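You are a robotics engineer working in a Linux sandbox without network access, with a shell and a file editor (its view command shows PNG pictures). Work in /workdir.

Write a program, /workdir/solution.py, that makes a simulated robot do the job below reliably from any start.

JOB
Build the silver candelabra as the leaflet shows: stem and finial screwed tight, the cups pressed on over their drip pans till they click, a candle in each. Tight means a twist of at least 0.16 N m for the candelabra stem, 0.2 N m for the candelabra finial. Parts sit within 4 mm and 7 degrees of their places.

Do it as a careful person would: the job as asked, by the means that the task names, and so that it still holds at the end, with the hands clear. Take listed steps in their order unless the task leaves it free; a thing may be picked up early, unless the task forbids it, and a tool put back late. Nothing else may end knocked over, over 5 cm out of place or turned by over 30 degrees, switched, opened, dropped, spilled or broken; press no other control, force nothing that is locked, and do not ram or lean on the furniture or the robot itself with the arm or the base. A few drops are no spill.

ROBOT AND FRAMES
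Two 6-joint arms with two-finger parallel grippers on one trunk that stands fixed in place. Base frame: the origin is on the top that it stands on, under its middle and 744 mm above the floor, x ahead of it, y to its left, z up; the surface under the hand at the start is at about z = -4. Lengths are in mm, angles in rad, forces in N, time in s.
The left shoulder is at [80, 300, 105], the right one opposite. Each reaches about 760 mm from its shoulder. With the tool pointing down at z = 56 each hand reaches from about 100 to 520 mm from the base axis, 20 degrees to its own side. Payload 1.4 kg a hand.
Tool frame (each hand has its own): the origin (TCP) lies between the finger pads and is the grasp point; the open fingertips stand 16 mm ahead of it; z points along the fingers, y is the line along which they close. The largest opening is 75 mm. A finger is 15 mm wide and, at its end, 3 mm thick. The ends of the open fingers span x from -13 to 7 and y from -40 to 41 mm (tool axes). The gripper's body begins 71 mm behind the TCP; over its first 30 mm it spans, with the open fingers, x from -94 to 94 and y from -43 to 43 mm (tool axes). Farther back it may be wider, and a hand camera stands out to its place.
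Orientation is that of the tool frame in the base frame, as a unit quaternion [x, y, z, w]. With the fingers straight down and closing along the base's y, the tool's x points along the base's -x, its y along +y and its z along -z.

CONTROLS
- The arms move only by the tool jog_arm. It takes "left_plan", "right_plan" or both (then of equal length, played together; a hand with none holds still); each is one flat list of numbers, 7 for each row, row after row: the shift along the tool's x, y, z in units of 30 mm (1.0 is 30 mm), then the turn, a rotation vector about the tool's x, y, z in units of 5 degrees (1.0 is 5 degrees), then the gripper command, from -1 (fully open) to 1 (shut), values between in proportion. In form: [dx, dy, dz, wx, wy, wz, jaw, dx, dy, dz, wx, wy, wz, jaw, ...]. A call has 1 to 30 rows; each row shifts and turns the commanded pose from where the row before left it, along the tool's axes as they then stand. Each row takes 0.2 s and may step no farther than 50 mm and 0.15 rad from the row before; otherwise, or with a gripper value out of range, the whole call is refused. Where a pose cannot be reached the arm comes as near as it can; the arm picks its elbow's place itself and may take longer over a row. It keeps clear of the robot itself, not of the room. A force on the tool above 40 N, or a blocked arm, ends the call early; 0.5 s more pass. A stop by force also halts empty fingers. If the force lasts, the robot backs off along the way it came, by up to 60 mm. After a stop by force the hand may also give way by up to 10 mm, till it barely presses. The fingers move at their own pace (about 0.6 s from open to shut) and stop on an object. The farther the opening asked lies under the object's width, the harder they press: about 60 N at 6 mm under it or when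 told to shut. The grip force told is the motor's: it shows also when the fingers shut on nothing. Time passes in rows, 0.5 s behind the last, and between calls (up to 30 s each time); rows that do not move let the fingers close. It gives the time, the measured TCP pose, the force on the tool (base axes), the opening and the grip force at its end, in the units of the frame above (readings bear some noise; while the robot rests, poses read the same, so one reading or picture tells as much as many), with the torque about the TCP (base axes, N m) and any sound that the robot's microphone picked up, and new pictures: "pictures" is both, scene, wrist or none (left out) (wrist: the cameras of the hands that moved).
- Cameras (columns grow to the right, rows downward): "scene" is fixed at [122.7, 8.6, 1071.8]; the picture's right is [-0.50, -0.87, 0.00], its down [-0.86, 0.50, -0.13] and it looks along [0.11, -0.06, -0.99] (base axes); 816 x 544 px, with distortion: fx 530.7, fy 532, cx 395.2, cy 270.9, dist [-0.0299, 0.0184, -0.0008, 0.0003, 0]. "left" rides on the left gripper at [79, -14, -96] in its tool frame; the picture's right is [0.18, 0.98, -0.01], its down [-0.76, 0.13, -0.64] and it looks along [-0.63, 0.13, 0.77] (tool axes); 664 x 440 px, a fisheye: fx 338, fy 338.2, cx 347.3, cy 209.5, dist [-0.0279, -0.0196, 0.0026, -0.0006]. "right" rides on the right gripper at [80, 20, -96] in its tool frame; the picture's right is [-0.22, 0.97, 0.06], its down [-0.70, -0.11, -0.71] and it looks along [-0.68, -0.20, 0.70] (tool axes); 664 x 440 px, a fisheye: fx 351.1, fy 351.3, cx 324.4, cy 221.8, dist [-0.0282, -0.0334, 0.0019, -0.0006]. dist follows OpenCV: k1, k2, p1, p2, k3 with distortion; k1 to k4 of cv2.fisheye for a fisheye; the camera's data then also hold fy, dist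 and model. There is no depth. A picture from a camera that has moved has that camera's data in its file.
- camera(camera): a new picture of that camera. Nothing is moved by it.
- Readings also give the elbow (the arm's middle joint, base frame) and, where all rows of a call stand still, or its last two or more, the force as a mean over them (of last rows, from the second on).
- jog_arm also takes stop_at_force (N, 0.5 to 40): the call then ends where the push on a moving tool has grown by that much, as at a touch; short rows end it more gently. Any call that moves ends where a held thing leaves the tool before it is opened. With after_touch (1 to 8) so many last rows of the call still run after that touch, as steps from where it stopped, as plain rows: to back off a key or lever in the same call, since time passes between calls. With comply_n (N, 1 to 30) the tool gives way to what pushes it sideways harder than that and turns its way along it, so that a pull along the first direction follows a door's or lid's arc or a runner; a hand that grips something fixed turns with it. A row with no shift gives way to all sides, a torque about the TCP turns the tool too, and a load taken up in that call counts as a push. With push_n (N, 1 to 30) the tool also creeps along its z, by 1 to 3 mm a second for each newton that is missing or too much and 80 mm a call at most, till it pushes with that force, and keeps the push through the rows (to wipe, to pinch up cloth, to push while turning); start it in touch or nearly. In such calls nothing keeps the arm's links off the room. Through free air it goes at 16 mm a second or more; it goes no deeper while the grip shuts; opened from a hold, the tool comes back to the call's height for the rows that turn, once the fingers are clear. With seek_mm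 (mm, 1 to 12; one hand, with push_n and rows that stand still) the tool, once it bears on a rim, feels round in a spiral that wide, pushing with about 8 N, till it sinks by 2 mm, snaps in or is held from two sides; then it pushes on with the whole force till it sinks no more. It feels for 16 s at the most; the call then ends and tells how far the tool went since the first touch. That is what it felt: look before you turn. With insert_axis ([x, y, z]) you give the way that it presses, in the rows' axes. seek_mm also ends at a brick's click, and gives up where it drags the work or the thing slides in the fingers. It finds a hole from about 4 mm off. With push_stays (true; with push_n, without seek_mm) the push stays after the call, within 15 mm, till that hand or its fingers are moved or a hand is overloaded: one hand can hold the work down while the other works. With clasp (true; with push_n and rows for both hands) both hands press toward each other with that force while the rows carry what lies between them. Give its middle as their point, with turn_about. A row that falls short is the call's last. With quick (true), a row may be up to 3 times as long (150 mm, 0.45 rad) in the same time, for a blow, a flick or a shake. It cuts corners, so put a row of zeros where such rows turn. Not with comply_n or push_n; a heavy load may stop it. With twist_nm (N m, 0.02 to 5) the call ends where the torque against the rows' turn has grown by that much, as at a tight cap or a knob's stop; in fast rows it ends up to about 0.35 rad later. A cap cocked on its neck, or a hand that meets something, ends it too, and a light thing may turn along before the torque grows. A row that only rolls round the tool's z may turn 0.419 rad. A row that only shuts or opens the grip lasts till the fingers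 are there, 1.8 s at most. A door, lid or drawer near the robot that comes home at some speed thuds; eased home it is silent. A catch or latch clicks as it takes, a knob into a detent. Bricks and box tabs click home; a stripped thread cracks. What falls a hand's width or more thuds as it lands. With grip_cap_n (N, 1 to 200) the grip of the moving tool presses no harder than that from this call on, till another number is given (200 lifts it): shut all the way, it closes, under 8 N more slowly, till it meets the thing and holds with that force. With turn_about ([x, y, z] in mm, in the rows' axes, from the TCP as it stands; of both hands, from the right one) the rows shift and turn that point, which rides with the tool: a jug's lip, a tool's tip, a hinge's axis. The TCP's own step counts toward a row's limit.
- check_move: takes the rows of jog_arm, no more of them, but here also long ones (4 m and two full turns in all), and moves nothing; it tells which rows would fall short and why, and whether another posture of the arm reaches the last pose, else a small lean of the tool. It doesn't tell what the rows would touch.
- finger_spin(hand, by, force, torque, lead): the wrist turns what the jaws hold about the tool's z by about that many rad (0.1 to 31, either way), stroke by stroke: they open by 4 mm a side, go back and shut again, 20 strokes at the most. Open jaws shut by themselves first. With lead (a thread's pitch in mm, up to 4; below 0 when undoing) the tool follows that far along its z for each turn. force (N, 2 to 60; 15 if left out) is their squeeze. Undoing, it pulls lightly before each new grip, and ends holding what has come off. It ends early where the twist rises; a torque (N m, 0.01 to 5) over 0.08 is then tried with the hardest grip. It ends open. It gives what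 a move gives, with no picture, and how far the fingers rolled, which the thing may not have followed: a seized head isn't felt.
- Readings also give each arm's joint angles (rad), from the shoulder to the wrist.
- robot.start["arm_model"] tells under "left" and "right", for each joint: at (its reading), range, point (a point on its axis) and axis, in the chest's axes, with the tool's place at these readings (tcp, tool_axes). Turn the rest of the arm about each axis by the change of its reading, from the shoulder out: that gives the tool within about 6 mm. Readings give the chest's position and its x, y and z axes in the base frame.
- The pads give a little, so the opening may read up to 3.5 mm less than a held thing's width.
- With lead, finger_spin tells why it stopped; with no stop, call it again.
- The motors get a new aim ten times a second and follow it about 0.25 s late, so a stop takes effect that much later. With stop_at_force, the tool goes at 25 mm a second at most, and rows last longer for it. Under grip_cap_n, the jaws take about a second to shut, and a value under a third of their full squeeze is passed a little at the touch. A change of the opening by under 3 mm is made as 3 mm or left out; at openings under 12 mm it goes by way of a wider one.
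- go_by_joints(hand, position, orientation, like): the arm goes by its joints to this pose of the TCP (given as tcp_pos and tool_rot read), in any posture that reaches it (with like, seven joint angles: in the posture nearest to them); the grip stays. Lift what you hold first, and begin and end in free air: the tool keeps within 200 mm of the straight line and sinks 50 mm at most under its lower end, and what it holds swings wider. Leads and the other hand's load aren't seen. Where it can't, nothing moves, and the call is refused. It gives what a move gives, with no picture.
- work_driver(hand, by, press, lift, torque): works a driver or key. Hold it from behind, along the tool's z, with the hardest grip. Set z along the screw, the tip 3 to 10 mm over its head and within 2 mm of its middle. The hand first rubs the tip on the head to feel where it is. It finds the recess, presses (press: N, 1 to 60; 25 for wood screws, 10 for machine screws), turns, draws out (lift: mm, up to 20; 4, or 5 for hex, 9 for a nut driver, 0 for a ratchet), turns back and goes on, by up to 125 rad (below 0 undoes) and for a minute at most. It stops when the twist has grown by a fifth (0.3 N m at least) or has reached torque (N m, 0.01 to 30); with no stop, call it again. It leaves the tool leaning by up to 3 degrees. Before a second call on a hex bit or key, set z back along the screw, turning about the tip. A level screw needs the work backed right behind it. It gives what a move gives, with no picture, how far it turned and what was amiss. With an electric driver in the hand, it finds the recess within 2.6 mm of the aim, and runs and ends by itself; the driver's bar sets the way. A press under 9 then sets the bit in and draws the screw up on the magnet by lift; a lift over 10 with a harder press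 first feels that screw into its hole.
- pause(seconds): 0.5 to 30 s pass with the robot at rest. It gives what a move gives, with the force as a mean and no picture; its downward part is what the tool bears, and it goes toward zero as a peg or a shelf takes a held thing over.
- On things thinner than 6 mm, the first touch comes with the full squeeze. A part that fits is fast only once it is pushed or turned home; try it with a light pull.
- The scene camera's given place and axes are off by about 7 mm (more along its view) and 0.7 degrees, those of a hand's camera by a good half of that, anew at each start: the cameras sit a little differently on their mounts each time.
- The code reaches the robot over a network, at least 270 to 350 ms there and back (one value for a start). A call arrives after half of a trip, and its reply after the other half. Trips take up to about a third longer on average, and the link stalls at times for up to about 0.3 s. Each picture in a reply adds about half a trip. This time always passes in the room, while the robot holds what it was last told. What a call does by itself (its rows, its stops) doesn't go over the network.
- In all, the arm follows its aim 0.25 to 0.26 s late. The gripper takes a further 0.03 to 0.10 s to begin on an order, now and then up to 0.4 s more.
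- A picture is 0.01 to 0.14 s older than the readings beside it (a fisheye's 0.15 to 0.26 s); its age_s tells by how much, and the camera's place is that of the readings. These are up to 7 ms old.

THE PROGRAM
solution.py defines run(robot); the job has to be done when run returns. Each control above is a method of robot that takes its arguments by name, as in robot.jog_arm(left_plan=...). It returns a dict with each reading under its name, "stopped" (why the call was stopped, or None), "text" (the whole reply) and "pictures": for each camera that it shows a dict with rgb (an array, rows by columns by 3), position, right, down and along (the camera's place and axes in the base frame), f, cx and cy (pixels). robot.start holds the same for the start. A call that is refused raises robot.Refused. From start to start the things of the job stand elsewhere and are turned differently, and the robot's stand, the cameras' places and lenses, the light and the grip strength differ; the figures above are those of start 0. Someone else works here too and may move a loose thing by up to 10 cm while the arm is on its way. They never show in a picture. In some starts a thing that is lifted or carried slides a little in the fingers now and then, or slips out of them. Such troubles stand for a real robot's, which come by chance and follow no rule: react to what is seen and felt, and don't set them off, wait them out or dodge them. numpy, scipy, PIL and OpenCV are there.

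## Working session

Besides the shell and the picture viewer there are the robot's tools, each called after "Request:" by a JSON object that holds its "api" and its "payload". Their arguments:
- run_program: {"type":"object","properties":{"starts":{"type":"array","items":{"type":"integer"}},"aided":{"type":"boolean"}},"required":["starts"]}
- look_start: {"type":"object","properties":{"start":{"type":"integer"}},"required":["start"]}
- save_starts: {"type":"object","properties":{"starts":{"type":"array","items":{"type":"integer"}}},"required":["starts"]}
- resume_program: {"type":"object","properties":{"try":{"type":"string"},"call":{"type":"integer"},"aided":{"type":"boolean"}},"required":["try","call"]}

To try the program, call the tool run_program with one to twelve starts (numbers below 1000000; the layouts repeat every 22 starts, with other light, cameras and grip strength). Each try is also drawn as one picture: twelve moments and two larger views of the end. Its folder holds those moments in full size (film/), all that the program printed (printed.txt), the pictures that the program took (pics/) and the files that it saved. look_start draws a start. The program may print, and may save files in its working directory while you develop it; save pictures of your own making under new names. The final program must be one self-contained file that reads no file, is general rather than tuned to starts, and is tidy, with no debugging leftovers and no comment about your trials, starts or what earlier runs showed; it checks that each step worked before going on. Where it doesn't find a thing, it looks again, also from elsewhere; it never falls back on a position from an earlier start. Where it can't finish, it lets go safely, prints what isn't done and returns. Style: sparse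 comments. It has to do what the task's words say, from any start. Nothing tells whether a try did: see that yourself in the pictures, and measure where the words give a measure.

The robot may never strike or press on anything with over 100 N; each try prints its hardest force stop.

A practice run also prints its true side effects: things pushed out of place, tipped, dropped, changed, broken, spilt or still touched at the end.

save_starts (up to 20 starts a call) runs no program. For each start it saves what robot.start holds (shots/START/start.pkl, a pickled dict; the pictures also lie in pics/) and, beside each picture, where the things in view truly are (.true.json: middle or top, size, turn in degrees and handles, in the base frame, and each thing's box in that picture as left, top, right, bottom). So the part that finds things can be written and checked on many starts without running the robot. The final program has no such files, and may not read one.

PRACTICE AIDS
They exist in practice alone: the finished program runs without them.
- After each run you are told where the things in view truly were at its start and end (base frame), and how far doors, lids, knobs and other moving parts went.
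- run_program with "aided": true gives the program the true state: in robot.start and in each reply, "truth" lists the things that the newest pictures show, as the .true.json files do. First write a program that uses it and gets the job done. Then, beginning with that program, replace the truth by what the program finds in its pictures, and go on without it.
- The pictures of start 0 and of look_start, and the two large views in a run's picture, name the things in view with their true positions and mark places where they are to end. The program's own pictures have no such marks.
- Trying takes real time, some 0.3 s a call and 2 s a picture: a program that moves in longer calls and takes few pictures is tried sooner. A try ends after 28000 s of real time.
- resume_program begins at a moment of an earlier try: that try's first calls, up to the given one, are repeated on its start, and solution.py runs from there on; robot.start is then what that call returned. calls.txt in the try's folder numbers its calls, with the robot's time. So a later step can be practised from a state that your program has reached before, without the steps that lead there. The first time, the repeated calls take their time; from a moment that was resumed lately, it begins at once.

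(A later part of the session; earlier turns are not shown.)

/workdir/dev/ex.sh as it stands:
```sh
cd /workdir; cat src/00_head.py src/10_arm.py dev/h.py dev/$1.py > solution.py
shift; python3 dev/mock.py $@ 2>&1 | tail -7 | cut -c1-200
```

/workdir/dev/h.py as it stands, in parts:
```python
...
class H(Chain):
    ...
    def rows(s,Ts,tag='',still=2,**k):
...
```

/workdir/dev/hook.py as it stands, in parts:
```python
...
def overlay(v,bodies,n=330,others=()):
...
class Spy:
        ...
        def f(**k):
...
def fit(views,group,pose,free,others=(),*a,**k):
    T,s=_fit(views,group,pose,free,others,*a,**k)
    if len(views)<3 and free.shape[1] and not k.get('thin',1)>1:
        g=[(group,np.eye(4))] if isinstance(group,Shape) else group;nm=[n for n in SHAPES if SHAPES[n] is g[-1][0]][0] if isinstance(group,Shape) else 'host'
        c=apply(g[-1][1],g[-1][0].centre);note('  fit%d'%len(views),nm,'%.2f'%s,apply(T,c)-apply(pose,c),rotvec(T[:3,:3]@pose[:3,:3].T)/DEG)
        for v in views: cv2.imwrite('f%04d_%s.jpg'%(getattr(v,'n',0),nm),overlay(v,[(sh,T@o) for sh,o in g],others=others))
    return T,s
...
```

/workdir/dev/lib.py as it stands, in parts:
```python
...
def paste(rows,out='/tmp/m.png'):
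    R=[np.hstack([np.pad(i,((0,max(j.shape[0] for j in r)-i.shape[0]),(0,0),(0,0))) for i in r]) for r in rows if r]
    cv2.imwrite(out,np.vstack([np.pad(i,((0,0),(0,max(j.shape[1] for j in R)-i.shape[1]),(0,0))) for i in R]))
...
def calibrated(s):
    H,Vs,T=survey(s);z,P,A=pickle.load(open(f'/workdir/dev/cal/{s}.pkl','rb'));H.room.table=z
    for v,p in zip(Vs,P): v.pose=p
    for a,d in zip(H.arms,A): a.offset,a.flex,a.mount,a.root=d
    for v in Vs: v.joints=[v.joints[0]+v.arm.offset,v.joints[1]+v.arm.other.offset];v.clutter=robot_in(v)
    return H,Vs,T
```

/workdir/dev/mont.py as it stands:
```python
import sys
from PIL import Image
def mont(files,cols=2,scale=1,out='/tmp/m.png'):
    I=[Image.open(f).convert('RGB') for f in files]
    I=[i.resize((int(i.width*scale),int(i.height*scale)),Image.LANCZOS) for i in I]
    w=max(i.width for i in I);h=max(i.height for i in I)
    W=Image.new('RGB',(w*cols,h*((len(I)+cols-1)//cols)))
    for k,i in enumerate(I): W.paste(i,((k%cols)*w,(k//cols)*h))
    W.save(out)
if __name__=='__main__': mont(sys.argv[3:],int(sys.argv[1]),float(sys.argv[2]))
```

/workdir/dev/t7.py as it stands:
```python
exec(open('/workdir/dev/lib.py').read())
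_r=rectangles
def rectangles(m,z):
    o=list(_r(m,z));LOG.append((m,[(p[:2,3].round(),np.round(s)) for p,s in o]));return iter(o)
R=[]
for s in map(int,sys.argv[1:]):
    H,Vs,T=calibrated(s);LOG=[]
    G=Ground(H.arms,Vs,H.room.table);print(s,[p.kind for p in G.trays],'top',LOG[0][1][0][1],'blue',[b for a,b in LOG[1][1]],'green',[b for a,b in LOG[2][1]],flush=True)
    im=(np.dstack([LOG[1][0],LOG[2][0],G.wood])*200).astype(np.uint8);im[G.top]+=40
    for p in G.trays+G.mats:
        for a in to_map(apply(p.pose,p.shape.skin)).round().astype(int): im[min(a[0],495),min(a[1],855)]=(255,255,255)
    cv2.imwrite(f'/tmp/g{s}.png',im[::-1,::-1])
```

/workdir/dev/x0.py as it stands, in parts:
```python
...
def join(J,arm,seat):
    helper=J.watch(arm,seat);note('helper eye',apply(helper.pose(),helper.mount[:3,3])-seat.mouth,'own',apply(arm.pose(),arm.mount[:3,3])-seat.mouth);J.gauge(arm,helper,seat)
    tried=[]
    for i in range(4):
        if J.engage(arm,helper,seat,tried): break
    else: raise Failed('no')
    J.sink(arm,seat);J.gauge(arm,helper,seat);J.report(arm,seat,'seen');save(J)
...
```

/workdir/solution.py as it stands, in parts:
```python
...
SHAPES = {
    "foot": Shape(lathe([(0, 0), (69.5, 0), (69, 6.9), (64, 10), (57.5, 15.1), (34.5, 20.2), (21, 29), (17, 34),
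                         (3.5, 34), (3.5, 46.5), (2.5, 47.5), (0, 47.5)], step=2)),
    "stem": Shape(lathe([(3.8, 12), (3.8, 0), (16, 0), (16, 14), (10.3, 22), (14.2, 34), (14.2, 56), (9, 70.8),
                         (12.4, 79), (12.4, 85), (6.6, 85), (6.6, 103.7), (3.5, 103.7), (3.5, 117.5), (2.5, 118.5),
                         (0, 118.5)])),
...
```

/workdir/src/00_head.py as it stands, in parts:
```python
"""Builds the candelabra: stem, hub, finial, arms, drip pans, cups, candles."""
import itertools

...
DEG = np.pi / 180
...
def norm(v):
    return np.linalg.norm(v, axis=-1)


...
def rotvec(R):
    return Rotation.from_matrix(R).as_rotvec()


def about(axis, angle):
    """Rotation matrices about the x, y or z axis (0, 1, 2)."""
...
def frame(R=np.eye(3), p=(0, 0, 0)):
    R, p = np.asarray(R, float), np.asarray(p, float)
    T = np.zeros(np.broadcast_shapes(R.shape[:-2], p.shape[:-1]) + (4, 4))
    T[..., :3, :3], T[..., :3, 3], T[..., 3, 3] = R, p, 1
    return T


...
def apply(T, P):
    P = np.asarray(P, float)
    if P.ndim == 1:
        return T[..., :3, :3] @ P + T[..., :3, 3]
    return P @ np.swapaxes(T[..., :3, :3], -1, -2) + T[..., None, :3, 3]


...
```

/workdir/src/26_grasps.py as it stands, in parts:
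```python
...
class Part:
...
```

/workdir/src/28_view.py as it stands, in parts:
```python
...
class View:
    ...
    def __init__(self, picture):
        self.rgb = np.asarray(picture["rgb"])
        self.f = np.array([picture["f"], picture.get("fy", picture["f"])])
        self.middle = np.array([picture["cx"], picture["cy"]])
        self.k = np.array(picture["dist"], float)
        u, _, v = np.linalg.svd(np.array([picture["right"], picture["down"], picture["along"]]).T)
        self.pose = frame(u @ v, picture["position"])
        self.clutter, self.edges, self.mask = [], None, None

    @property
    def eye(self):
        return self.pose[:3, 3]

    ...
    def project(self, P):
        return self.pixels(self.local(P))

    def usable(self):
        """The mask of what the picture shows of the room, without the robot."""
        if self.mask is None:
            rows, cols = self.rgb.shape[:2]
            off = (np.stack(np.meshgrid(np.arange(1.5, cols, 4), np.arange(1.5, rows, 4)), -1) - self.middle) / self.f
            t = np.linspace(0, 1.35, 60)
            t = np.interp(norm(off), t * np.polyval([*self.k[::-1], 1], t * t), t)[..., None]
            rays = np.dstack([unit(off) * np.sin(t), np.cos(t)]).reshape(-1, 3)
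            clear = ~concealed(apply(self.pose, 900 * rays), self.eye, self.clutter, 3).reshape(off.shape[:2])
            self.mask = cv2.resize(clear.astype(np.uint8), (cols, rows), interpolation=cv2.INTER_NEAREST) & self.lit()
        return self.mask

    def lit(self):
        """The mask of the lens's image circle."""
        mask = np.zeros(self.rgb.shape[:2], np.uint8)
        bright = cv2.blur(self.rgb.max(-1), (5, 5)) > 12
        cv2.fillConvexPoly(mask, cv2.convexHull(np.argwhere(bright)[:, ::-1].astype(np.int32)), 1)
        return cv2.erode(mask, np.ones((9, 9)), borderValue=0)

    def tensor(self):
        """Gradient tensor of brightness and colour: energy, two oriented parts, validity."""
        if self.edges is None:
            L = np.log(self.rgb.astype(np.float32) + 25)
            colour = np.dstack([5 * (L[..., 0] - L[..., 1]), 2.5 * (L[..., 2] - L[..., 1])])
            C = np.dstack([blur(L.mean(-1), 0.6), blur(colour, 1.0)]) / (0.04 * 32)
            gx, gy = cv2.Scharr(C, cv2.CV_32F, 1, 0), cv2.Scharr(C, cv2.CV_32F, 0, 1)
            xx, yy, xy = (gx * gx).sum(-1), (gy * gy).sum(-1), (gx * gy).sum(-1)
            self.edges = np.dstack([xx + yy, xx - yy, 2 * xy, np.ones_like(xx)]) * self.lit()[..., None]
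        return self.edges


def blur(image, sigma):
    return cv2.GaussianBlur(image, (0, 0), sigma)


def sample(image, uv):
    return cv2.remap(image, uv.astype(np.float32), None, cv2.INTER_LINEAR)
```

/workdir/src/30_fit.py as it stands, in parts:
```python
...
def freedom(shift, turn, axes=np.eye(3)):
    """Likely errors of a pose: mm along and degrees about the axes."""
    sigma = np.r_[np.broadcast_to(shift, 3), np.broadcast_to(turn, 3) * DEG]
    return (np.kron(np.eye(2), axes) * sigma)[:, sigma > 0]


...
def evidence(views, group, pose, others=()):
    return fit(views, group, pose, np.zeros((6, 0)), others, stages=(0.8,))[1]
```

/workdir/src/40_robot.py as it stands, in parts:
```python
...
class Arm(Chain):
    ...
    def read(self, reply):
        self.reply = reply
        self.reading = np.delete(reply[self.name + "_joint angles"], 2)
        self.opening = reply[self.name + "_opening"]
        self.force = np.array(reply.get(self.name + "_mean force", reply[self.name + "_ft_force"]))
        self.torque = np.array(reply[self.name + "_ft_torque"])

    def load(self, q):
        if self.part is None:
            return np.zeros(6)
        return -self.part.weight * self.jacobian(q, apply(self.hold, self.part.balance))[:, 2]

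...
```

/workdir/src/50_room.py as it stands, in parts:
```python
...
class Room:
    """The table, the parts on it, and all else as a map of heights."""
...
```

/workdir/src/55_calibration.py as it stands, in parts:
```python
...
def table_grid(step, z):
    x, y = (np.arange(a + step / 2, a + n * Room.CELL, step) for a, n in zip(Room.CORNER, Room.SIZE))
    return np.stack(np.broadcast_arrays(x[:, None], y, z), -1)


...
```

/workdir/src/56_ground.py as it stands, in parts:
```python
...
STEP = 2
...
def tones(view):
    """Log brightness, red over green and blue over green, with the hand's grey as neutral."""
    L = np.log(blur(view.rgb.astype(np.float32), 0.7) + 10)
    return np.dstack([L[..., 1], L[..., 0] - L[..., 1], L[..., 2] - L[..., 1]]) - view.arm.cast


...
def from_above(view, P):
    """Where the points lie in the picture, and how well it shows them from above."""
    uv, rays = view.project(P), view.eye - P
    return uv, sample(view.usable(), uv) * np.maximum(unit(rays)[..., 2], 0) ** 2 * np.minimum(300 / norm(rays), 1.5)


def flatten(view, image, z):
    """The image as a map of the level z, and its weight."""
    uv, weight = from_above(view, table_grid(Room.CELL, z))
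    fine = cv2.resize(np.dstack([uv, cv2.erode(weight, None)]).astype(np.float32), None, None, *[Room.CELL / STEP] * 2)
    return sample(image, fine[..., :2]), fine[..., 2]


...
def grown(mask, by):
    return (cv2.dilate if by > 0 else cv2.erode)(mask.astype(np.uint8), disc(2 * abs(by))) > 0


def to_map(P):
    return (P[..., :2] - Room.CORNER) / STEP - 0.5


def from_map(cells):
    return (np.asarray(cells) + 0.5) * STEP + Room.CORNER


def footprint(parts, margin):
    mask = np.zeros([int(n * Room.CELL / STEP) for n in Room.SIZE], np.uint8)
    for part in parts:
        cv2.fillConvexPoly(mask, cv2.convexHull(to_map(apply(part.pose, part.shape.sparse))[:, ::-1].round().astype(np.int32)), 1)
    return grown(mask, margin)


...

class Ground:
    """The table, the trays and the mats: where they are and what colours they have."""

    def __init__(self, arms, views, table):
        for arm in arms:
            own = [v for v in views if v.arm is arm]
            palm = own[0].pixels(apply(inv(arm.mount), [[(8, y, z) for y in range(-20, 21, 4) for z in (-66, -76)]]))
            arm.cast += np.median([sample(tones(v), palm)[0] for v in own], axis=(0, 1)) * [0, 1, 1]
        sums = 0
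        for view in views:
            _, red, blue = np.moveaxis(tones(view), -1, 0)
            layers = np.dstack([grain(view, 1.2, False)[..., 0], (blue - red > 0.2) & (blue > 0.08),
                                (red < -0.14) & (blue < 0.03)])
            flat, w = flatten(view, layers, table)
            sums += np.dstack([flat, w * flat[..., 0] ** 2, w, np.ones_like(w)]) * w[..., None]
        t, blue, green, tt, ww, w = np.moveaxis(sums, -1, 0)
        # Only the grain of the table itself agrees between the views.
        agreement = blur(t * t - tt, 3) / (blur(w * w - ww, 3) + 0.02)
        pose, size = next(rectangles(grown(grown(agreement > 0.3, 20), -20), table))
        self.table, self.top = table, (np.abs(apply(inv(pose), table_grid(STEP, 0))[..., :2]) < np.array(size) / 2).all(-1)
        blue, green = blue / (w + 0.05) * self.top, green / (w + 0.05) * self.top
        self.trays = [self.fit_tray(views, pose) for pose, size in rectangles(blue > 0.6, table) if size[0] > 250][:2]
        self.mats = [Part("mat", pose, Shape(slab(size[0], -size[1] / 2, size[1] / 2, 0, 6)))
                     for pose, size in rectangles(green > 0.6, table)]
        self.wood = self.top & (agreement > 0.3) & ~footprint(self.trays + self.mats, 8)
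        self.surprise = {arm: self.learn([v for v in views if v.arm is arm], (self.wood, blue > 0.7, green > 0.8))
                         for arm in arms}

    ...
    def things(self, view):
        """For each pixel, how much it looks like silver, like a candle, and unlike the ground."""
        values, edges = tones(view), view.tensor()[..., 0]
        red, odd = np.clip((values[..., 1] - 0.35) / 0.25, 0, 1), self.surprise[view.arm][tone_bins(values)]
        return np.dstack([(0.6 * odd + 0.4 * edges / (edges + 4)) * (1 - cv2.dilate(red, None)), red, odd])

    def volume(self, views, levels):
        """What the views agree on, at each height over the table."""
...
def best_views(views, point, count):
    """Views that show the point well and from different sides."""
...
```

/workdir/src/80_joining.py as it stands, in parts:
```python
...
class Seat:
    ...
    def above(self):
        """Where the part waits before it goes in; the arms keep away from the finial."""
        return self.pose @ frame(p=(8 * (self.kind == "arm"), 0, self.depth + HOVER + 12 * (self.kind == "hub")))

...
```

```bash
cd /workdir && export OMP_NUM_THREADS=1 && python3 dev/mont.py 3 0.7 /tmp/g7.png /tmp/g11.png /tmp/g14.png && cp /tmp/m.png /tmp/m1.png && cat > dev/t8.py <<'E'
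exec(open('/workdir/dev/lib.py').read())
for s in map(int,sys.argv[1:]):
    H,Vs,T=calibrated(s)
    G=Ground(H.arms,Vs,H.room.table);o=[]
    for a in H.arms:
      for m in (G.wood,footprint(G.trays,-10),footprint(G.mats,-10)):
        L=[]
        for v in Vs:
            if v.arm is a: f,w=flatten(v,tones(v),G.table);L.append(f[m&(w>.1)])
        L=np.vstack(L);o.append('%.1f %5.2f %5.2f'%tuple(np.median(L,0)) if len(L) else '-')
    print('%2d'%s,' | '.join(o),flush=True)
E
(python3 dev/t8.py $(seq 0 10) > /tmp/a.txt & python3 dev/t8.py $(seq 11 21) > /tmp/b.txt; wait; cat /tmp/a.txt /tmp/b.txt | cut -c1-170)
```

```text
 0 5.3  0.09 -0.31 | 4.6 -0.16  0.32 | 5.2 -0.30 -0.06 | 5.2  0.07 -0.32 | 4.6 -0.13  0.29 | 5.2 -0.29 -0.05
 1 5.3  0.06 -0.13 | 4.7 -0.13  0.27 | 5.2 -0.28 -0.08 | 5.3  0.02 -0.11 | 4.7 -0.15  0.26 | 5.1 -0.25 -0.06
 2 5.2  0.11 -0.23 | 4.5 -0.12  0.30 | 5.1 -0.27 -0.04 | 5.2  0.11 -0.21 | 4.5 -0.16  0.28 | 5.1 -0.32 -0.08
 3 5.2  0.14 -0.10 | 4.5 -0.14  0.34 | 5.1 -0.28 -0.02 | 5.3  0.13 -0.08 | 4.7 -0.12  0.25 | 5.3 -0.25 -0.04
 4 5.2  0.08 -0.24 | 4.6 -0.13  0.35 | 5.2 -0.30 -0.02 | 5.1  0.10 -0.21 | 4.6 -0.14  0.30 | 5.2 -0.29 -0.04
 5 5.2  0.26 -0.20 | 4.6 -0.09  0.25 | 5.1 -0.23 -0.14 | 5.2  0.14 -0.11 | 4.5 -0.15  0.27 | 5.1 -0.28 -0.06
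 6 5.1  0.11 -0.07 | 4.6 -0.12  0.27 | 5.1 -0.26 -0.06 | 5.1  0.11 -0.07 | 4.6 -0.12  0.31 | 5.0 -0.26 -0.02
 7 5.3  0.07 -0.20 | 4.5 -0.14  0.28 | 5.0 -0.27 -0.07 | 5.5  0.04 -0.33 | 4.7 -0.12  0.11 | 5.2 -0.24 -0.23
 8 5.4  0.09 -0.17 | 4.5 -0.15  0.32 | 5.1 -0.28 -0.05 | 5.3  0.13 -0.14 | 4.6 -0.14  0.25 | 5.1 -0.28 -0.08
 9 5.4  0.07 -0.13 | 4.7 -0.13  0.27 | 5.1 -0.29 -0.07 | 5.3  0.08 -0.14 | 4.6 -0.11  0.22 | 5.1 -0.23 -0.09
10 5.2  0.10 -0.23 | 4.6 -0.14  0.24 | 5.1 -0.27 -0.09 | 5.2  0.10 -0.17 | 4.6 -0.14  0.25 | 5.2 -0.27 -0.07
11 5.2  0.19 -0.33 | 4.5 -0.00  0.13 | 5.1 -0.14 -0.25 | 5.3  0.04 -0.16 | 4.7 -0.13  0.28 | 5.3 -0.29 -0.08
12 5.2  0.12 -0.15 | 4.6 -0.11  0.22 | 5.1 -0.25 -0.09 | 5.2  0.13 -0.10 | 4.7 -0.12  0.24 | 5.1 -0.25 -0.08
13 5.4  0.03 -0.32 | 4.7 -0.16  0.26 | 5.2 -0.29 -0.10 | 5.4  0.08 -0.36 | 4.6 -0.18  0.27 | 5.1 -0.31 -0.13
14 5.3  0.12 -0.14 | 4.6 -0.11  0.28 | 5.0 -0.21 -0.07 | 5.4  0.06 -0.17 | 4.7 -0.15  0.21 | 5.2 -0.17 -0.11
15 5.2  0.11 -0.06 | 4.7 -0.12  0.31 | 5.2 -0.28 -0.05 | 5.1  0.13 -0.09 | 4.5 -0.13  0.29 | 5.0 -0.31 -0.08
16 5.6 -0.03 -0.11 | 4.8 -0.11  0.31 | 5.3 -0.29 -0.04 | 5.4  0.01 -0.10 | 4.7 -0.09  0.27 | 5.2 -0.22 -0.01
17 5.3  0.14 -0.15 | 4.7 -0.10  0.18 | 5.1 -0.27 -0.15 | 5.2  0.17 -0.03 | 4.6 -0.15  0.28 | 5.0 -0.29 -0.10
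18 5.2  0.15 -0.13 | 4.5 -0.13  0.27 | 5.0 -0.30 -0.08 | 5.2  0.16 -0.18 | 4.5 -0.12  0.24 | 5.0 -0.28 -0.12
19 5.2  0.10 -0.16 | 4.5 -0.15  0.24 | 5.0 -0.29 -0.12 | 5.3  0.06 -0.16 | 4.6 -0.13  0.27 | 5.1 -0.25 -0.06
20 5.2  0.09 -0.16 | 4.5 -0.12  0.22 | 5.0 -0.27 -0.13 | 5.3  0.09 -0.11 | 4.6 -0.15  0.29 | 5.0 -0.25 -0.08
21 5.3  0.08 -0.21 | 4.6 -0.14  0.26 | 5.1 -0.32 -0.11 | 5.4  0.07 -0.19 | 4.6 -0.15  0.28 | 5.1 -0.30 -0.09
```

View /tmp/m1.png

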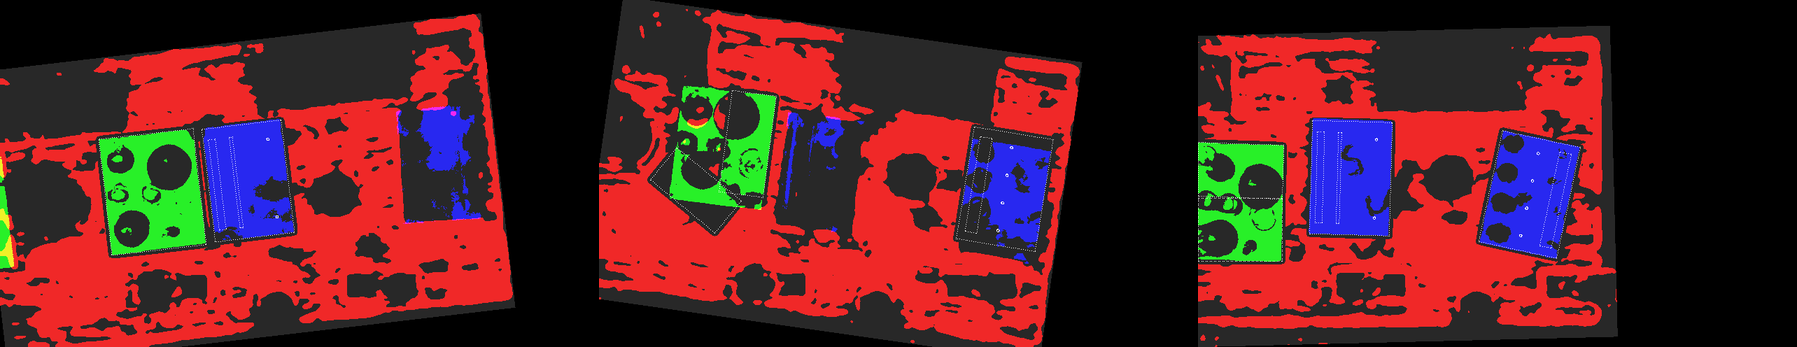

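```bash
cd /workdir && export OMP_NUM_THREADS=1 && sed -i 's/np.median(L,0))/np.median(L,0)+a.cast)/' dev/t8.py && (python3 dev/t8.py $(seq 0 10) > /tmp/a.txt & python3 dev/t8.py $(seq 11 21) > /tmp/b.txt; wait; cat /tmp/a.txt /tmp/b.txt | cut -c1-170)
```

```text
 0 5.3  0.11 -0.38 | 4.6 -0.13  0.25 | 5.2 -0.28 -0.13 | 5.2  0.05 -0.37 | 4.6 -0.15  0.24 | 5.2 -0.32 -0.11
 1 5.3  0.11 -0.32 | 4.7 -0.09  0.08 | 5.2 -0.24 -0.26 | 5.3  0.02 -0.29 | 4.7 -0.15  0.08 | 5.1 -0.25 -0.25
 2 5.2  0.15 -0.34 | 4.5 -0.08  0.19 | 5.1 -0.23 -0.15 | 5.2  0.18 -0.33 | 4.5 -0.10  0.17 | 5.1 -0.25 -0.20
 3 5.2  0.22 -0.14 | 4.5 -0.06  0.29 | 5.1 -0.20 -0.06 | 5.3  0.20 -0.26 | 4.7 -0.05  0.08 | 5.3 -0.18 -0.22
 4 5.2  0.17 -0.30 | 4.6 -0.04  0.28 | 5.2 -0.21 -0.09 | 5.1  0.15 -0.31 | 4.6 -0.08  0.20 | 5.2 -0.24 -0.14
 5 5.2  0.26 -0.20 | 4.6 -0.09  0.25 | 5.1 -0.23 -0.14 | 5.2  0.17 -0.29 | 4.5 -0.12  0.08 | 5.1 -0.25 -0.25
 6 5.1  0.17 -0.17 | 4.6 -0.06  0.17 | 5.1 -0.21 -0.16 | 5.1  0.25 -0.13 | 4.6  0.03  0.26 | 5.0 -0.11 -0.08
 7 5.3  0.20 -0.28 | 4.5 -0.01  0.21 | 5.0 -0.14 -0.15 | 5.5  0.04 -0.33 | 4.7 -0.12  0.11 | 5.2 -0.24 -0.23
 8 5.4  0.18 -0.26 | 4.5 -0.05  0.23 | 5.1 -0.18 -0.14 | 5.3  0.12 -0.23 | 4.6 -0.15  0.16 | 5.1 -0.28 -0.18
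 9 5.4  0.08 -0.31 | 4.7 -0.12  0.09 | 5.1 -0.28 -0.25 | 5.3  0.24 -0.33 | 4.6  0.06  0.04 | 5.1 -0.07 -0.27
10 5.2  0.10 -0.23 | 4.6 -0.14  0.24 | 5.1 -0.27 -0.09 | 5.2  0.18 -0.24 | 4.6 -0.06  0.18 | 5.2 -0.20 -0.14
11 5.2  0.19 -0.33 | 4.5 -0.00  0.13 | 5.1 -0.14 -0.25 | 5.3  0.11 -0.33 | 4.7 -0.06  0.11 | 5.3 -0.22 -0.25
12 5.2  0.12 -0.19 | 4.6 -0.11  0.18 | 5.1 -0.25 -0.13 | 5.2  0.17 -0.14 | 4.7 -0.08  0.21 | 5.1 -0.20 -0.11
13 5.4  0.12 -0.40 | 4.7 -0.07  0.18 | 5.2 -0.21 -0.18 | 5.4  0.13 -0.46 | 4.6 -0.13  0.17 | 5.1 -0.26 -0.22
14 5.3  0.17 -0.18 | 4.6 -0.05  0.24 | 5.0 -0.15 -0.10 | 5.4  0.06 -0.20 | 4.7 -0.15  0.18 | 5.2 -0.17 -0.14
15 5.2  0.13 -0.10 | 4.7 -0.10  0.27 | 5.2 -0.27 -0.09 | 5.1  0.13 -0.09 | 4.5 -0.13  0.29 | 5.0 -0.31 -0.08
16 5.6  0.00 -0.19 | 4.8 -0.08  0.23 | 5.3 -0.26 -0.12 | 5.4  0.13 -0.19 | 4.7  0.03  0.18 | 5.2 -0.10 -0.10
17 5.3  0.14 -0.18 | 4.7 -0.10  0.15 | 5.1 -0.27 -0.18 | 5.2  0.28 -0.09 | 4.6 -0.04  0.22 | 5.0 -0.19 -0.16
18 5.2  0.17 -0.23 | 4.5 -0.11  0.17 | 5.0 -0.27 -0.18 | 5.2  0.17 -0.28 | 4.5 -0.10  0.15 | 5.0 -0.26 -0.21
19 5.2  0.17 -0.21 | 4.5 -0.08  0.19 | 5.0 -0.21 -0.17 | 5.3  0.11 -0.31 | 4.6 -0.08  0.12 | 5.1 -0.21 -0.21
20 5.2  0.09 -0.24 | 4.5 -0.11  0.15 | 5.0 -0.27 -0.21 | 5.3  0.13 -0.13 | 4.6 -0.11  0.27 | 5.0 -0.20 -0.10
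21 5.3  0.10 -0.27 | 4.6 -0.11  0.21 | 5.1 -0.29 -0.17 | 5.4  0.08 -0.23 | 4.6 -0.15  0.23 | 5.1 -0.30 -0.14
```

```bash
cd /workdir && export OMP_NUM_THREADS=1 && python3 - <<'E'
p='src/56_ground.py';s=open(p).read()
a=s.index("        for arm in arms:\n            own = ");b=s.index("        sums = 0\n")
s=s[:a]+"""        for arm in arms:
            balance(arm, [v for v in views if v.arm is arm], table)
"""+s[b:]
s=s.replace('''class Ground:''','''def balance(arm, views, table):
    """Takes the camera's colour cast from the dark blue of the trays."""
    P = table_grid(Room.CELL, table)
    ahead = (np.abs(P[..., :2] - [330, 0]) < [190, 560]).all(-1)
    spots = [(tones(view), *from_above(view, P)) for view in views]
    values = np.vstack([sample(image, uv)[ahead & (weight > 0.1)] for image, uv, weight in spots])
    light, red, blue = (values - np.percentile(values, [65, 65, 35], axis=0).diagonal()).T
    trays = values[(blue - red > 0.38) & (-1.3 < light) & (light < -0.3)]
    if len(trays):
        arm.cast += (np.median(trays, axis=0) - [0, -0.13, 0.28]) * [0, 1, 1]


class Ground:''')
s=s.replace("with the hand's grey as neutral","without the camera's cast")
s=s.replace("rectangles(green > 0.6, table)","rectangles(grown(grown(green > 0.6, 10), -10), table)")
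open(p,'w').write(s)
E
(python3 dev/t7.py $(seq 0 10) > /tmp/a.txt & python3 dev/t7.py $(seq 11 21) > /tmp/b.txt; wait; cat /tmp/a.txt /tmp/b.txt | sed 's/array//g' | cut -c1-170)
```

```text
0 ['arm tray', 'pan tray'] top [1248.  829.] blue [([331., 229.]), ([330., 227.])] green [([335., 274.])]
1 ['arm tray', 'pan tray'] top [1717.  830.] blue [([331., 247.]), ([329., 229.])] green [([332., 271.]), ([335., 236.])]
2 ['arm tray', 'pan tray'] top [1353.  859.] blue [([329., 228.]), ([330., 225.])] green [([335., 271.])]
3 ['arm tray', 'pan tray'] top [1333.  819.] blue [([335., 229.]), ([334., 228.])] green [([338., 271.])]
4 ['arm tray', 'pan tray'] top [1287.  846.] blue [([329., 227.]), ([329., 227.])] green [([335., 270.])]
5 ['arm tray', 'pan tray'] top [1313.  844.] blue [([329., 233.]), ([330., 228.])] green [([334., 270.])]
6 ['arm tray', 'pan tray'] top [1479.  840.] blue [([333., 228.]), ([331., 229.])] green [([333., 272.]), ([335.,  78.])]
7 ['arm tray', 'pan tray'] top [1461.  847.] blue [([329., 227.]), ([335., 227.])] green [([333., 271.])]
8 ['arm tray', 'pan tray'] top [1370.  867.] blue [([329., 228.]), ([329., 227.])] green [([334., 270.])]
9 ['arm tray', 'pan tray'] top [1585.  864.] blue [([329., 227.]), ([330., 227.])] green [([333., 271.]), ([332., 168.])]
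10 ['arm tray', 'pan tray'] top [1349.  833.] blue [([332., 228.]), ([331., 229.])] green [([334., 270.])]
11 ['arm tray', 'pan tray'] top [1326.  866.] blue [([329., 228.]), ([331., 228.])] green [([333., 270.])]
12 ['arm tray', 'pan tray'] top [1492.  833.] blue [([332., 229.]), ([332., 228.])] green [([336., 271.]), ([338.,  74.])]
13 ['arm tray', 'pan tray'] top [1456.  847.] blue [([329., 227.]), ([330., 227.])] green [([334., 270.]), ([332.,  56.])]
14 ['arm tray', 'pan tray'] top [1199.  890.] blue [([330., 229.]), ([329., 226.])] green [([336., 245.])]
15 ['arm tray', 'pan tray'] top [1408.  840.] blue [([330., 227.]), ([331., 228.])] green [([335., 271.])]
16 ['arm tray', 'pan tray'] top [1574.  854.] blue [([331., 228.]), ([331., 228.])] green [([333., 271.]), ([331., 170.])]
17 ['arm tray', 'pan tray'] top [1495.  847.] blue [([329., 229.]), ([330., 228.])] green [([335., 271.]), ([338.,  66.])]
18 ['arm tray', 'pan tray'] top [1485.  838.] blue [([331., 227.]), ([329., 229.])] green [([335., 271.]), ([331.,  81.])]
19 ['arm tray', 'pan tray'] top [1493.  862.] blue [([330., 229.]), ([331., 228.])] green [([333., 274.]), ([328.,  98.])]
20 ['arm tray', 'pan tray'] top [1698.  829.] blue [([330., 234.]), ([329., 228.])] green [([332., 271.]), ([334., 214.])]
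21 ['arm tray', 'pan tray'] top [1496.  846.] blue [([330., 226.]), ([330., 230.])] green [([335., 271.]), ([334.,  84.])]
```

```bash
cd /workdir && export OMP_NUM_THREADS=1 && cat > dev/t9.py <<'E'
exec(open('/workdir/dev/lib.py').read())
from collections import defaultdict
D=defaultdict(list)
for s in range(22):
    T={}
    for f in sorted(glob.glob(f'/workdir/runs/02[34]_start{s}/v*.pkl')):
        for t in pickle.load(open(f,'rb'))['truth']: T[(t['name'],tuple(np.round(np.array(t['centre'])/1)))]=t
    T=list(T.values());pickle.dump(T,open(f'/workdir/dev/cal/T{s}.pkl','wb'))
    z=[t['foot_top_z'][0] for t in T if t['name'].endswith('bra foot')][0]
    c=defaultdict(int)
    for t in T:
        if t['name'].startswith(('cand','drip','red')): D[t['name']].append((round(t['tilt']),round(t['centre'][2]-z)));c[t['name'].split()[-1]]+=1
    print(s,{k:v for k,v in c.items() if v not in(1,4) or k=='cup'},end=' ')
print()
for k,v in D.items(): print(k,sorted(set(v)))
E
python3 dev/t9.py | sed 's/), (/ /g;s/, /:/g' | cut -c1-900
```

```text
0 {'cup': 1} 1 {} 2 {'cup': 2} 3 {'cup': 2} 4 {} 5 {} 6 {} 7 {} 8 {} 9 {'cup': 1} 10 {'cup': 2} 11 {'cup': 2} 12 {} 13 {} 14 {'cup': 1} 15 {} 16 {} 17 {} 18 {} 19 {'cup': 1} 20 {} 21 {'cup': 1} 
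candelabra foot [(0:23 0:24)]
candelabra hub [(0:11 0:19 8:15 14:17 15:18)]
candelabra arm [(2:40 4:37 63:14 71:21 72:20 73:11 73:12 73:19 73:20 74:18 75:16 77:17 78:9 81:12 81:13 82:8 82:9 82:12 82:15 82:16 82:17 83:12 84:14 88:13 90:20 91:13 91:21 92:13 94:13 94:17 96:18 97:13 98:15 103:16 103:19 104:15 104:19 105:11 105:19 107:11 108:11 108:20 109:20)]
drip pan [(0:21 0:22)]
red candle [(0:55)]
candelabra stem [(86:18 90:24 91:15 91:16 92:14 92:15 92:22 98:16 99:17)]
candelabra finial [(85:13 85:14 85:21 85:22 87:13 87:14 87:21 87:22 102:15)]
candle cup [(77:13 77:14 77:22 96:16 99:14)]
```

```bash
cd /workdir && export OMP_NUM_THREADS=1 && python3 - <<'E'
p='src/28_view.py';s=open(p).read()
s=s.replace('''        self.clutter, self.edges, self.mask = [], None, None
''','''        self.clutter, self.edges, self.mask = [], None, None
        circle, bright = np.zeros(self.rgb.shape[:2], np.uint8), cv2.blur(self.rgb.max(-1), (5, 5)) > 12
        cv2.fillConvexPoly(circle, cv2.convexHull(cv2.findNonZero(bright.astype(np.uint8))), 1)
        self.valid = cv2.erode(circle, np.ones((9, 9)), borderValue=0)
''')
a=s.index("    def lit(self)");b=s.index("    def tensor")
s=s[:a]+'''    def around(self, point, radius):
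        """The part of the picture that shows a ball, with the robot masked out."""
        uv = self.project(point + radius * np.array(list(itertools.product((-0.8, 0.8), repeat=3))))
        size = np.array(self.rgb.shape[1::-1])
        low, high = np.clip(uv.min(0), 0, size - 9).astype(int), np.clip(uv.max(0), 9, size).astype(int)
        cut, crop = np.s_[low[1]:high[1], low[0]:high[0]], copy.copy(self)
        crop.rgb, crop.valid, crop.middle = self.rgb[cut], self.usable()[cut], self.middle - low
        crop.clutter, crop.edges, crop.mask = [], None, crop.valid
        return crop

'''+s[b:]
s=s.replace("self.lit()","self.valid")
open(p,'w').write(s)
p='src/00_head.py';s=open(p).read();s=s.replace("import itertools","import copy\nimport itertools");open(p,'w').write(s)
p='src/56_ground.py';s=open(p).read()
s=s.replace("tones(view), view.tensor()[..., 0]","tones(view), copy.copy(view).tensor()[..., 0]")
open(p,'w').write(s)
E
cat > src/58_search.py <<'E'


# ---------------------------------------------------------------- finding the parts

NEEDED = {"foot": 1, "stem": 1, "candle": 4, "pan": 4, "arm": 4, "hub": 1, "finial": 1, "cup": 4}
# How each kind can rest: degrees about its x axis, and how many headings look different.
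RESTS = {"foot": [(0, 1)], "stem": [(93, 36), (0, 1)], "hub": [(0, 9)], "finial": [(86, 36), (0, 1)],
         "arm": [(83, 36), (-83, 36), (0, 36)], "pan": [(0, 1), (180, 1)], "cup": [(77, 36), (0, 1), (180, 1)],
         "candle": [(0, 1), (90, 36)]}
LEVELS = np.array([6, 11, 16, 22, 28, 36, 46, 60, 76])


def stencil(shape, R):
    """A filter that answers to the shape's outline from above."""
    half = int(shape.radius / STEP) + 8
    at = np.round((shape.skin - shape.centre) @ R[:2].T / STEP).astype(int) + half
    mask = np.zeros((2 * half + 1,) * 2, bool)
    mask[tuple(at.T)] = True
    mask = ndimage.binary_fill_holes(grown(grown(mask, 4), -4))
    ring = grown(mask, 10) & ~grown(mask, 2)
    return (mask / mask.sum() - 0.8 * ring / ring.sum()).astype(np.float32)


def guesses(kind, maps, ground, count):
    """Poses at which the maps look like a part of that kind, as lists of rival poses for each spot."""
    shape, found = SHAPES[kind], []
    for angle, headings in RESTS[kind]:
        heights = (shape.skin - shape.centre) @ about(0, angle * DEG)[2]
        layers = maps[(LEVELS > -0.4 * heights.min()) & (LEVELS < np.ptp(heights) + 18)]
        image = layers.mean(0) if (kind, angle) == ("candle", 0) else layers.max(0)
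        for R in about(2, np.arange(headings) * 10 * DEG) @ about(0, angle * DEG):
            answer = cv2.filter2D(image, -1, stencil(shape, R), borderType=cv2.BORDER_CONSTANT)
            for cell in np.argwhere((answer == cv2.dilate(answer, np.ones((11, 11)))) & (answer > 0.1) & ground.within):
                z = ground.floor[tuple(cell)] - heights.min()
                found.append((answer[tuple(cell)], np.r_[from_map(cell), z], R))
    spots = []
    for answer, centre, R in sorted(found, key=lambda f: -f[0])[:600]:
        rivals = next((s for s in spots if norm(s[0][1] - centre) < 12 + 0.3 * shape.radius), None)
        if rivals is None:
            spots.append([(answer, centre, R)])
        elif answer > 0.7 * rivals[0][0] and all(norm(rotvec(R.T @ r[2])) > 0.6 for r in rivals):
            rivals.append((answer, centre, R))
    return [[(answer, frame(R, centre - R @ shape.centre)) for answer, centre, R in s[:5]] for s in spots[:count]]


def match(views, shape, poses, others):
    """The best fitting of some rival poses, and its score."""
    centre = apply(poses[0], shape.centre)
    near = [v.around(centre, shape.radius + 35) for v in best_views(views, centre, 6)]
    free = freedom(3.5, 7)
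    rough = [fit(near, shape, pose, free, others, stages=(2.0, 1.2), thin=2) for pose in poses]
    return fit(near, shape, max(rough, key=lambda r: r[1])[0], free, others, stages=(1.2, 0.9, 0.8), thin=2)


def search(views, ground, maps, wanted, known):
    """Looks for so many parts of each kind, large ones first."""
    found = []
    for kind in (k for k in NEEDED if wanted.get(k)):
        shape, options = SHAPES[kind], []
        taken = footprint([p for p in known + found if p.kind in NEEDED], 2)
        layers = maps[..., int(kind == "candle")]
        for rivals in guesses(kind, np.where(taken, np.minimum(layers, 0.2), layers), ground, wanted[kind] + 4):
            centre = apply(rivals[0][1], shape.centre)
            others = [p.body for p in known + found if norm(p.centre - centre) < p.shape.radius + 70]
            pose, score = match(views, shape, [r[1] for r in rivals], others)
            options.append((score + rivals[0][0], score, Part(kind, pose)))
        chosen = []
        for total, score, part in sorted(options, key=lambda o: -o[0]):
            if all(norm(part.centre - p.centre) > 18 for p in chosen + found):
                part.score, part.total = score, total
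                chosen.append(part)
        DEBUG.append(chosen)
        found += chosen[:wanted[kind]]
    return found
E
cat > dev/t6.py <<'E'
exec(open('/workdir/dev/lib.py').read())
NAME={'foot':'candelabra foot','stem':'candelabra stem','hub':'candelabra hub','finial':'candelabra finial','arm':'candelabra arm','pan':'drip pan','cup':'candle cup','candle':'red candle'}
for s in map(int,sys.argv[1:]):
    H,Vs,T=calibrated(s);DEBUG.clear()
    t=time.time();G=Ground(H.arms,Vs,H.room.table);F=G.volume(Vs,LEVELS);t1=time.time()
    P=table_grid(STEP,0);G.within=grown(G.top,10)&(np.min([norm(P[...,:2]-a.base[:2]) for a in H.arms],0)<720)
    G.floor=G.table+8*footprint(G.trays,1)+6*footprint(G.mats,1)
    found=search(Vs,G,F,NEEDED,G.trays);print('==',s,'%.0f %.0f s'%(t1-t,time.time()-t1));rows=[]
    for ch in DEBUG:
        k=ch[0].kind;o=[]
        for i,p in enumerate(ch[:NEEDED[k]+1]):
            d=[p.centre-t['centre'] for t in T if t['name']==NAME[k]];e=min(norm(np.array(d)[:,:2])) if d else 99
            o.append('%s%.2f+%.2f(%d)'%('| '*(i==NEEDED[k]),p.score,p.total-p.score,min(e,99)))
            if i<NEEDED[k]: rows.append(overlay(best_views(Vs,p.centre,1)[0],[p.body],100))
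        print(k,*o,flush=True)
    cv2.imwrite(f'/tmp/p{s}.png',np.hstack(rows))
    M=F[:6].max(0);im=np.clip(np.dstack([M[...,0],M[...,0],M[...,0]+M[...,1]])*255,0,255).astype(np.uint8);im[~G.top]//=2
    for p in found:
        for a in to_map(apply(p.pose,p.shape.sparse[::2])).round().astype(int): im[min(a[0],495),min(a[1],855)]=(255,100,0)
    cv2.imwrite(f'/tmp/g{s}.png',im[::-1,::-1])
E
(python3 dev/t6.py 0 7 > /tmp/a.txt & python3 dev/t6.py 15 16 > /tmp/b.txt; wait; cat /tmp/a.txt /tmp/b.txt | cut -c1-170)
```

```text
== 0 7 12 s
foot 0.27+0.37(99) | 0.16+0.39(99)
stem 0.17+0.54(99) | 0.11+0.43(99)
candle 0.63+0.66(1) 0.66+0.64(1) 0.62+0.61(2) 0.60+0.60(1) | 0.17+0.39(19)
pan 0.40+0.43(99) 0.28+0.44(99) 0.19+0.46(99) 0.10+0.50(99) | 0.19+0.40(99)
arm 0.34+0.39(1) 0.34+0.36(0) 0.29+0.39(1) 0.28+0.39(1) | 0.14+0.37(99)
hub 0.19+0.37(99) | 0.07+0.41(99)
finial 0.22+0.44(2) | 0.13+0.45(99)
cup 0.22+0.49(99) 0.20+0.50(2) 0.17+0.50(79) 0.28+0.39(99) | 0.17+0.39(99)
== 7 7 12 s
foot 0.24+0.34(99) | 0.21+0.36(99)
stem 0.22+0.43(4) | 0.14+0.45(99)
candle 0.61+0.65(2) 0.56+0.64(2) 0.55+0.62(2) 0.55+0.60(3) | 0.45+0.36(42)
pan 0.46+0.41(3) 0.41+0.46(99) 0.44+0.44(99) 0.39+0.41(99) | 0.15+0.54(99)
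arm 0.26+0.44(1) 0.27+0.41(4) 0.26+0.39(4) 0.16+0.39(99) | 0.13+0.38(99)
hub 0.28+0.47(3) | 0.04+0.51(99)
finial 0.18+0.46(2) | 0.11+0.53(99)
cup 0.26+0.45(99) 0.15+0.52(99) 0.15+0.47(99) 0.23+0.38(99) | 0.22+0.37(99)
== 15 7 13 s
foot 0.51+0.38(6) | 0.26+0.36(99)
stem 0.18+0.47(99) | 0.14+0.47(99)
candle 0.64+0.64(5) 0.62+0.65(5) 0.58+0.66(5) 0.57+0.62(5) | 0.32+0.36(30)
pan 0.47+0.43(99) 0.46+0.42(6) 0.42+0.43(99) 0.13+0.54(99) | 0.13+0.53(99)
arm 0.29+0.41(8) 0.32+0.37(7) 0.14+0.36(99) 0.14+0.36(99) | 0.11+0.35(99)
hub 0.34+0.41(8) | 0.04+0.49(99)
finial 0.22+0.47(8) | 0.11+0.50(99)
cup 0.25+0.50(99) 0.24+0.49(99) 0.16+0.53(99) 0.19+0.40(99) | 0.13+0.44(99)
== 16 7 13 s
foot 0.14+0.41(99) | 0.15+0.32(99)
stem 0.16+0.50(99) | 0.13+0.37(99)
candle 0.53+0.63(10) 0.56+0.59(8) 0.54+0.57(9) 0.50+0.58(10) | 0.13+0.37(46)
pan 0.47+0.41(9) 0.45+0.43(9) 0.47+0.40(10) 0.43+0.43(99) | 0.39+0.39(99)
arm 0.31+0.36(11) 0.27+0.36(11) 0.16+0.35(99) 0.14+0.34(99) | 0.11+0.33(99)
hub 0.36+0.42(10) | 0.11+0.38(99)
finial 0.20+0.47(11) | 0.12+0.41(99)
cup 0.24+0.47(99) 0.24+0.43(99) 0.14+0.46(99) 0.17+0.40(99) | 0.16+0.38(99)
```

```bash
cd /workdir && python3 dev/mont.py 2 1 /tmp/g0.png /tmp/g7.png /tmp/g15.png /tmp/g16.png
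```

```text
(no output)
```

View /tmp/m.png

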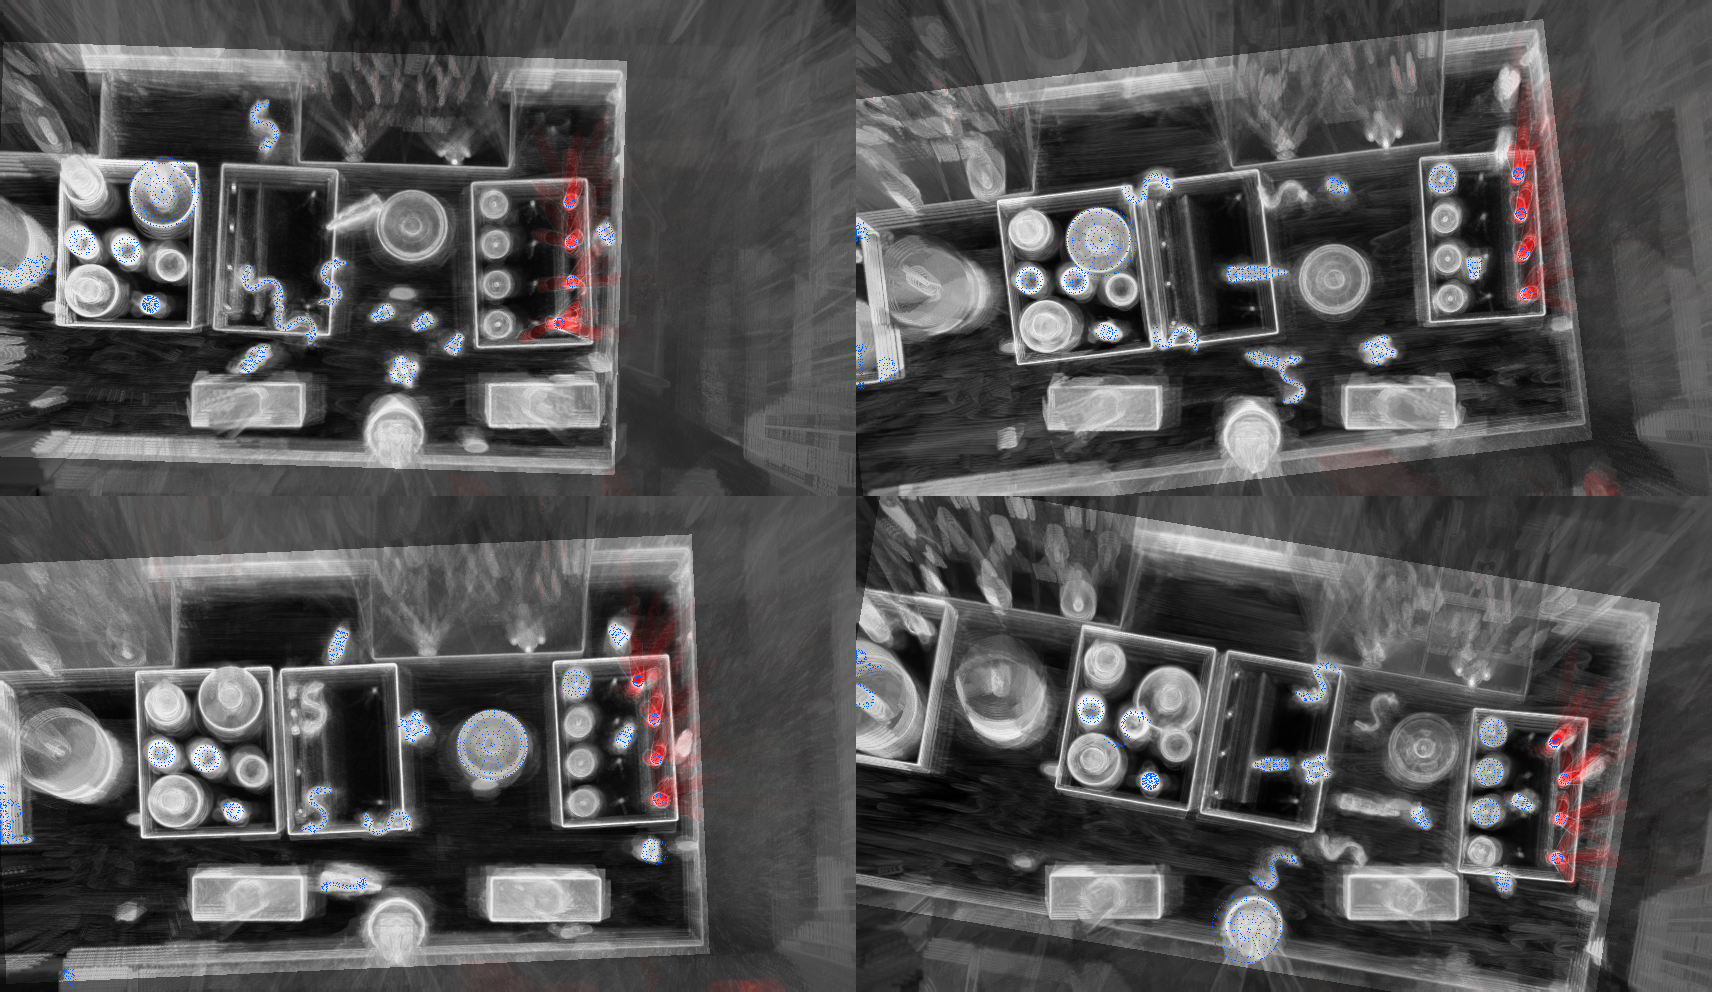

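```bash
cd /workdir && export OMP_NUM_THREADS=1 && cat >> dev/lib.py <<'E'
NAME={'foot':'candelabra foot','stem':'candelabra stem','hub':'candelabra hub','finial':'candelabra finial','arm':'candelabra arm','pan':'drip pan','cup':'candle cup','candle':'red candle'}
E
cat > dev/t8.py <<'E'
exec(open('/workdir/dev/lib.py').read())
rows=[]
for s,k,c,az in ((0,'cup',(250,25),-30),(0,'finial',(152,282),-50),(0,'cup',(266,492),0),(16,'stem',(255,-225),80)):
    H,Vs,T=calibrated(s);G=Ground(H.arms,Vs,H.room.table);sh=SHAPES[k];P=[]
    for a in range(0,360,45):
        R=about(2,(az+a)*DEG)@about(0,RESTS[k][0][0]*DEG);P.append(frame(R,np.r_[c,G.table+14]-R@sh.centre))
    p,sc=match(Vs,sh,P,[]);c=apply(p,sh.centre);B=best_views(Vs,c,6);print(k,sc,c,[('%.2f'%evidence([v],sh,p),int(norm(v.eye-c))) for v in B])
    r=[]
    for v in B[:4]:
        r.append(overlay(v,[(sh,p)],220));w=copy.copy(v);w.rgb=(G.things(v)[...,[2,2,2]]*255).astype(np.uint8);r.append(overlay(w,[(sh,p)],220))
    rows.append(r)
paste(rows)
E
python3 dev/t8.py | cut -c1-200
```

```text
cup 0.21178141236305237 [244.42  27.6   12.74] [('0.14', 341), ('0.30', 346), ('0.14', 367), ('0.20', 441), ('0.25', 390), ('0.10', 422)]
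finial 0.220053568482399 [157.46 281.64  12.28] [('0.16', 449), ('0.24', 555), ('0.23', 525), ('0.20', 555)]
cup 0.16303932666778564 [256.85 492.36  14.67] [('0.22', 335), ('0.15', 345), ('0.11', 399), ('0.20', 391), ('0.16', 517), ('0.13', 683)]
stem 0.11043785512447357 [ 256.79 -226.17    8.42] [('0.14', 325), ('0.09', 371), ('0.12', 472), ('0.12', 446), ('0.07', 455), ('0.14', 552)]
```

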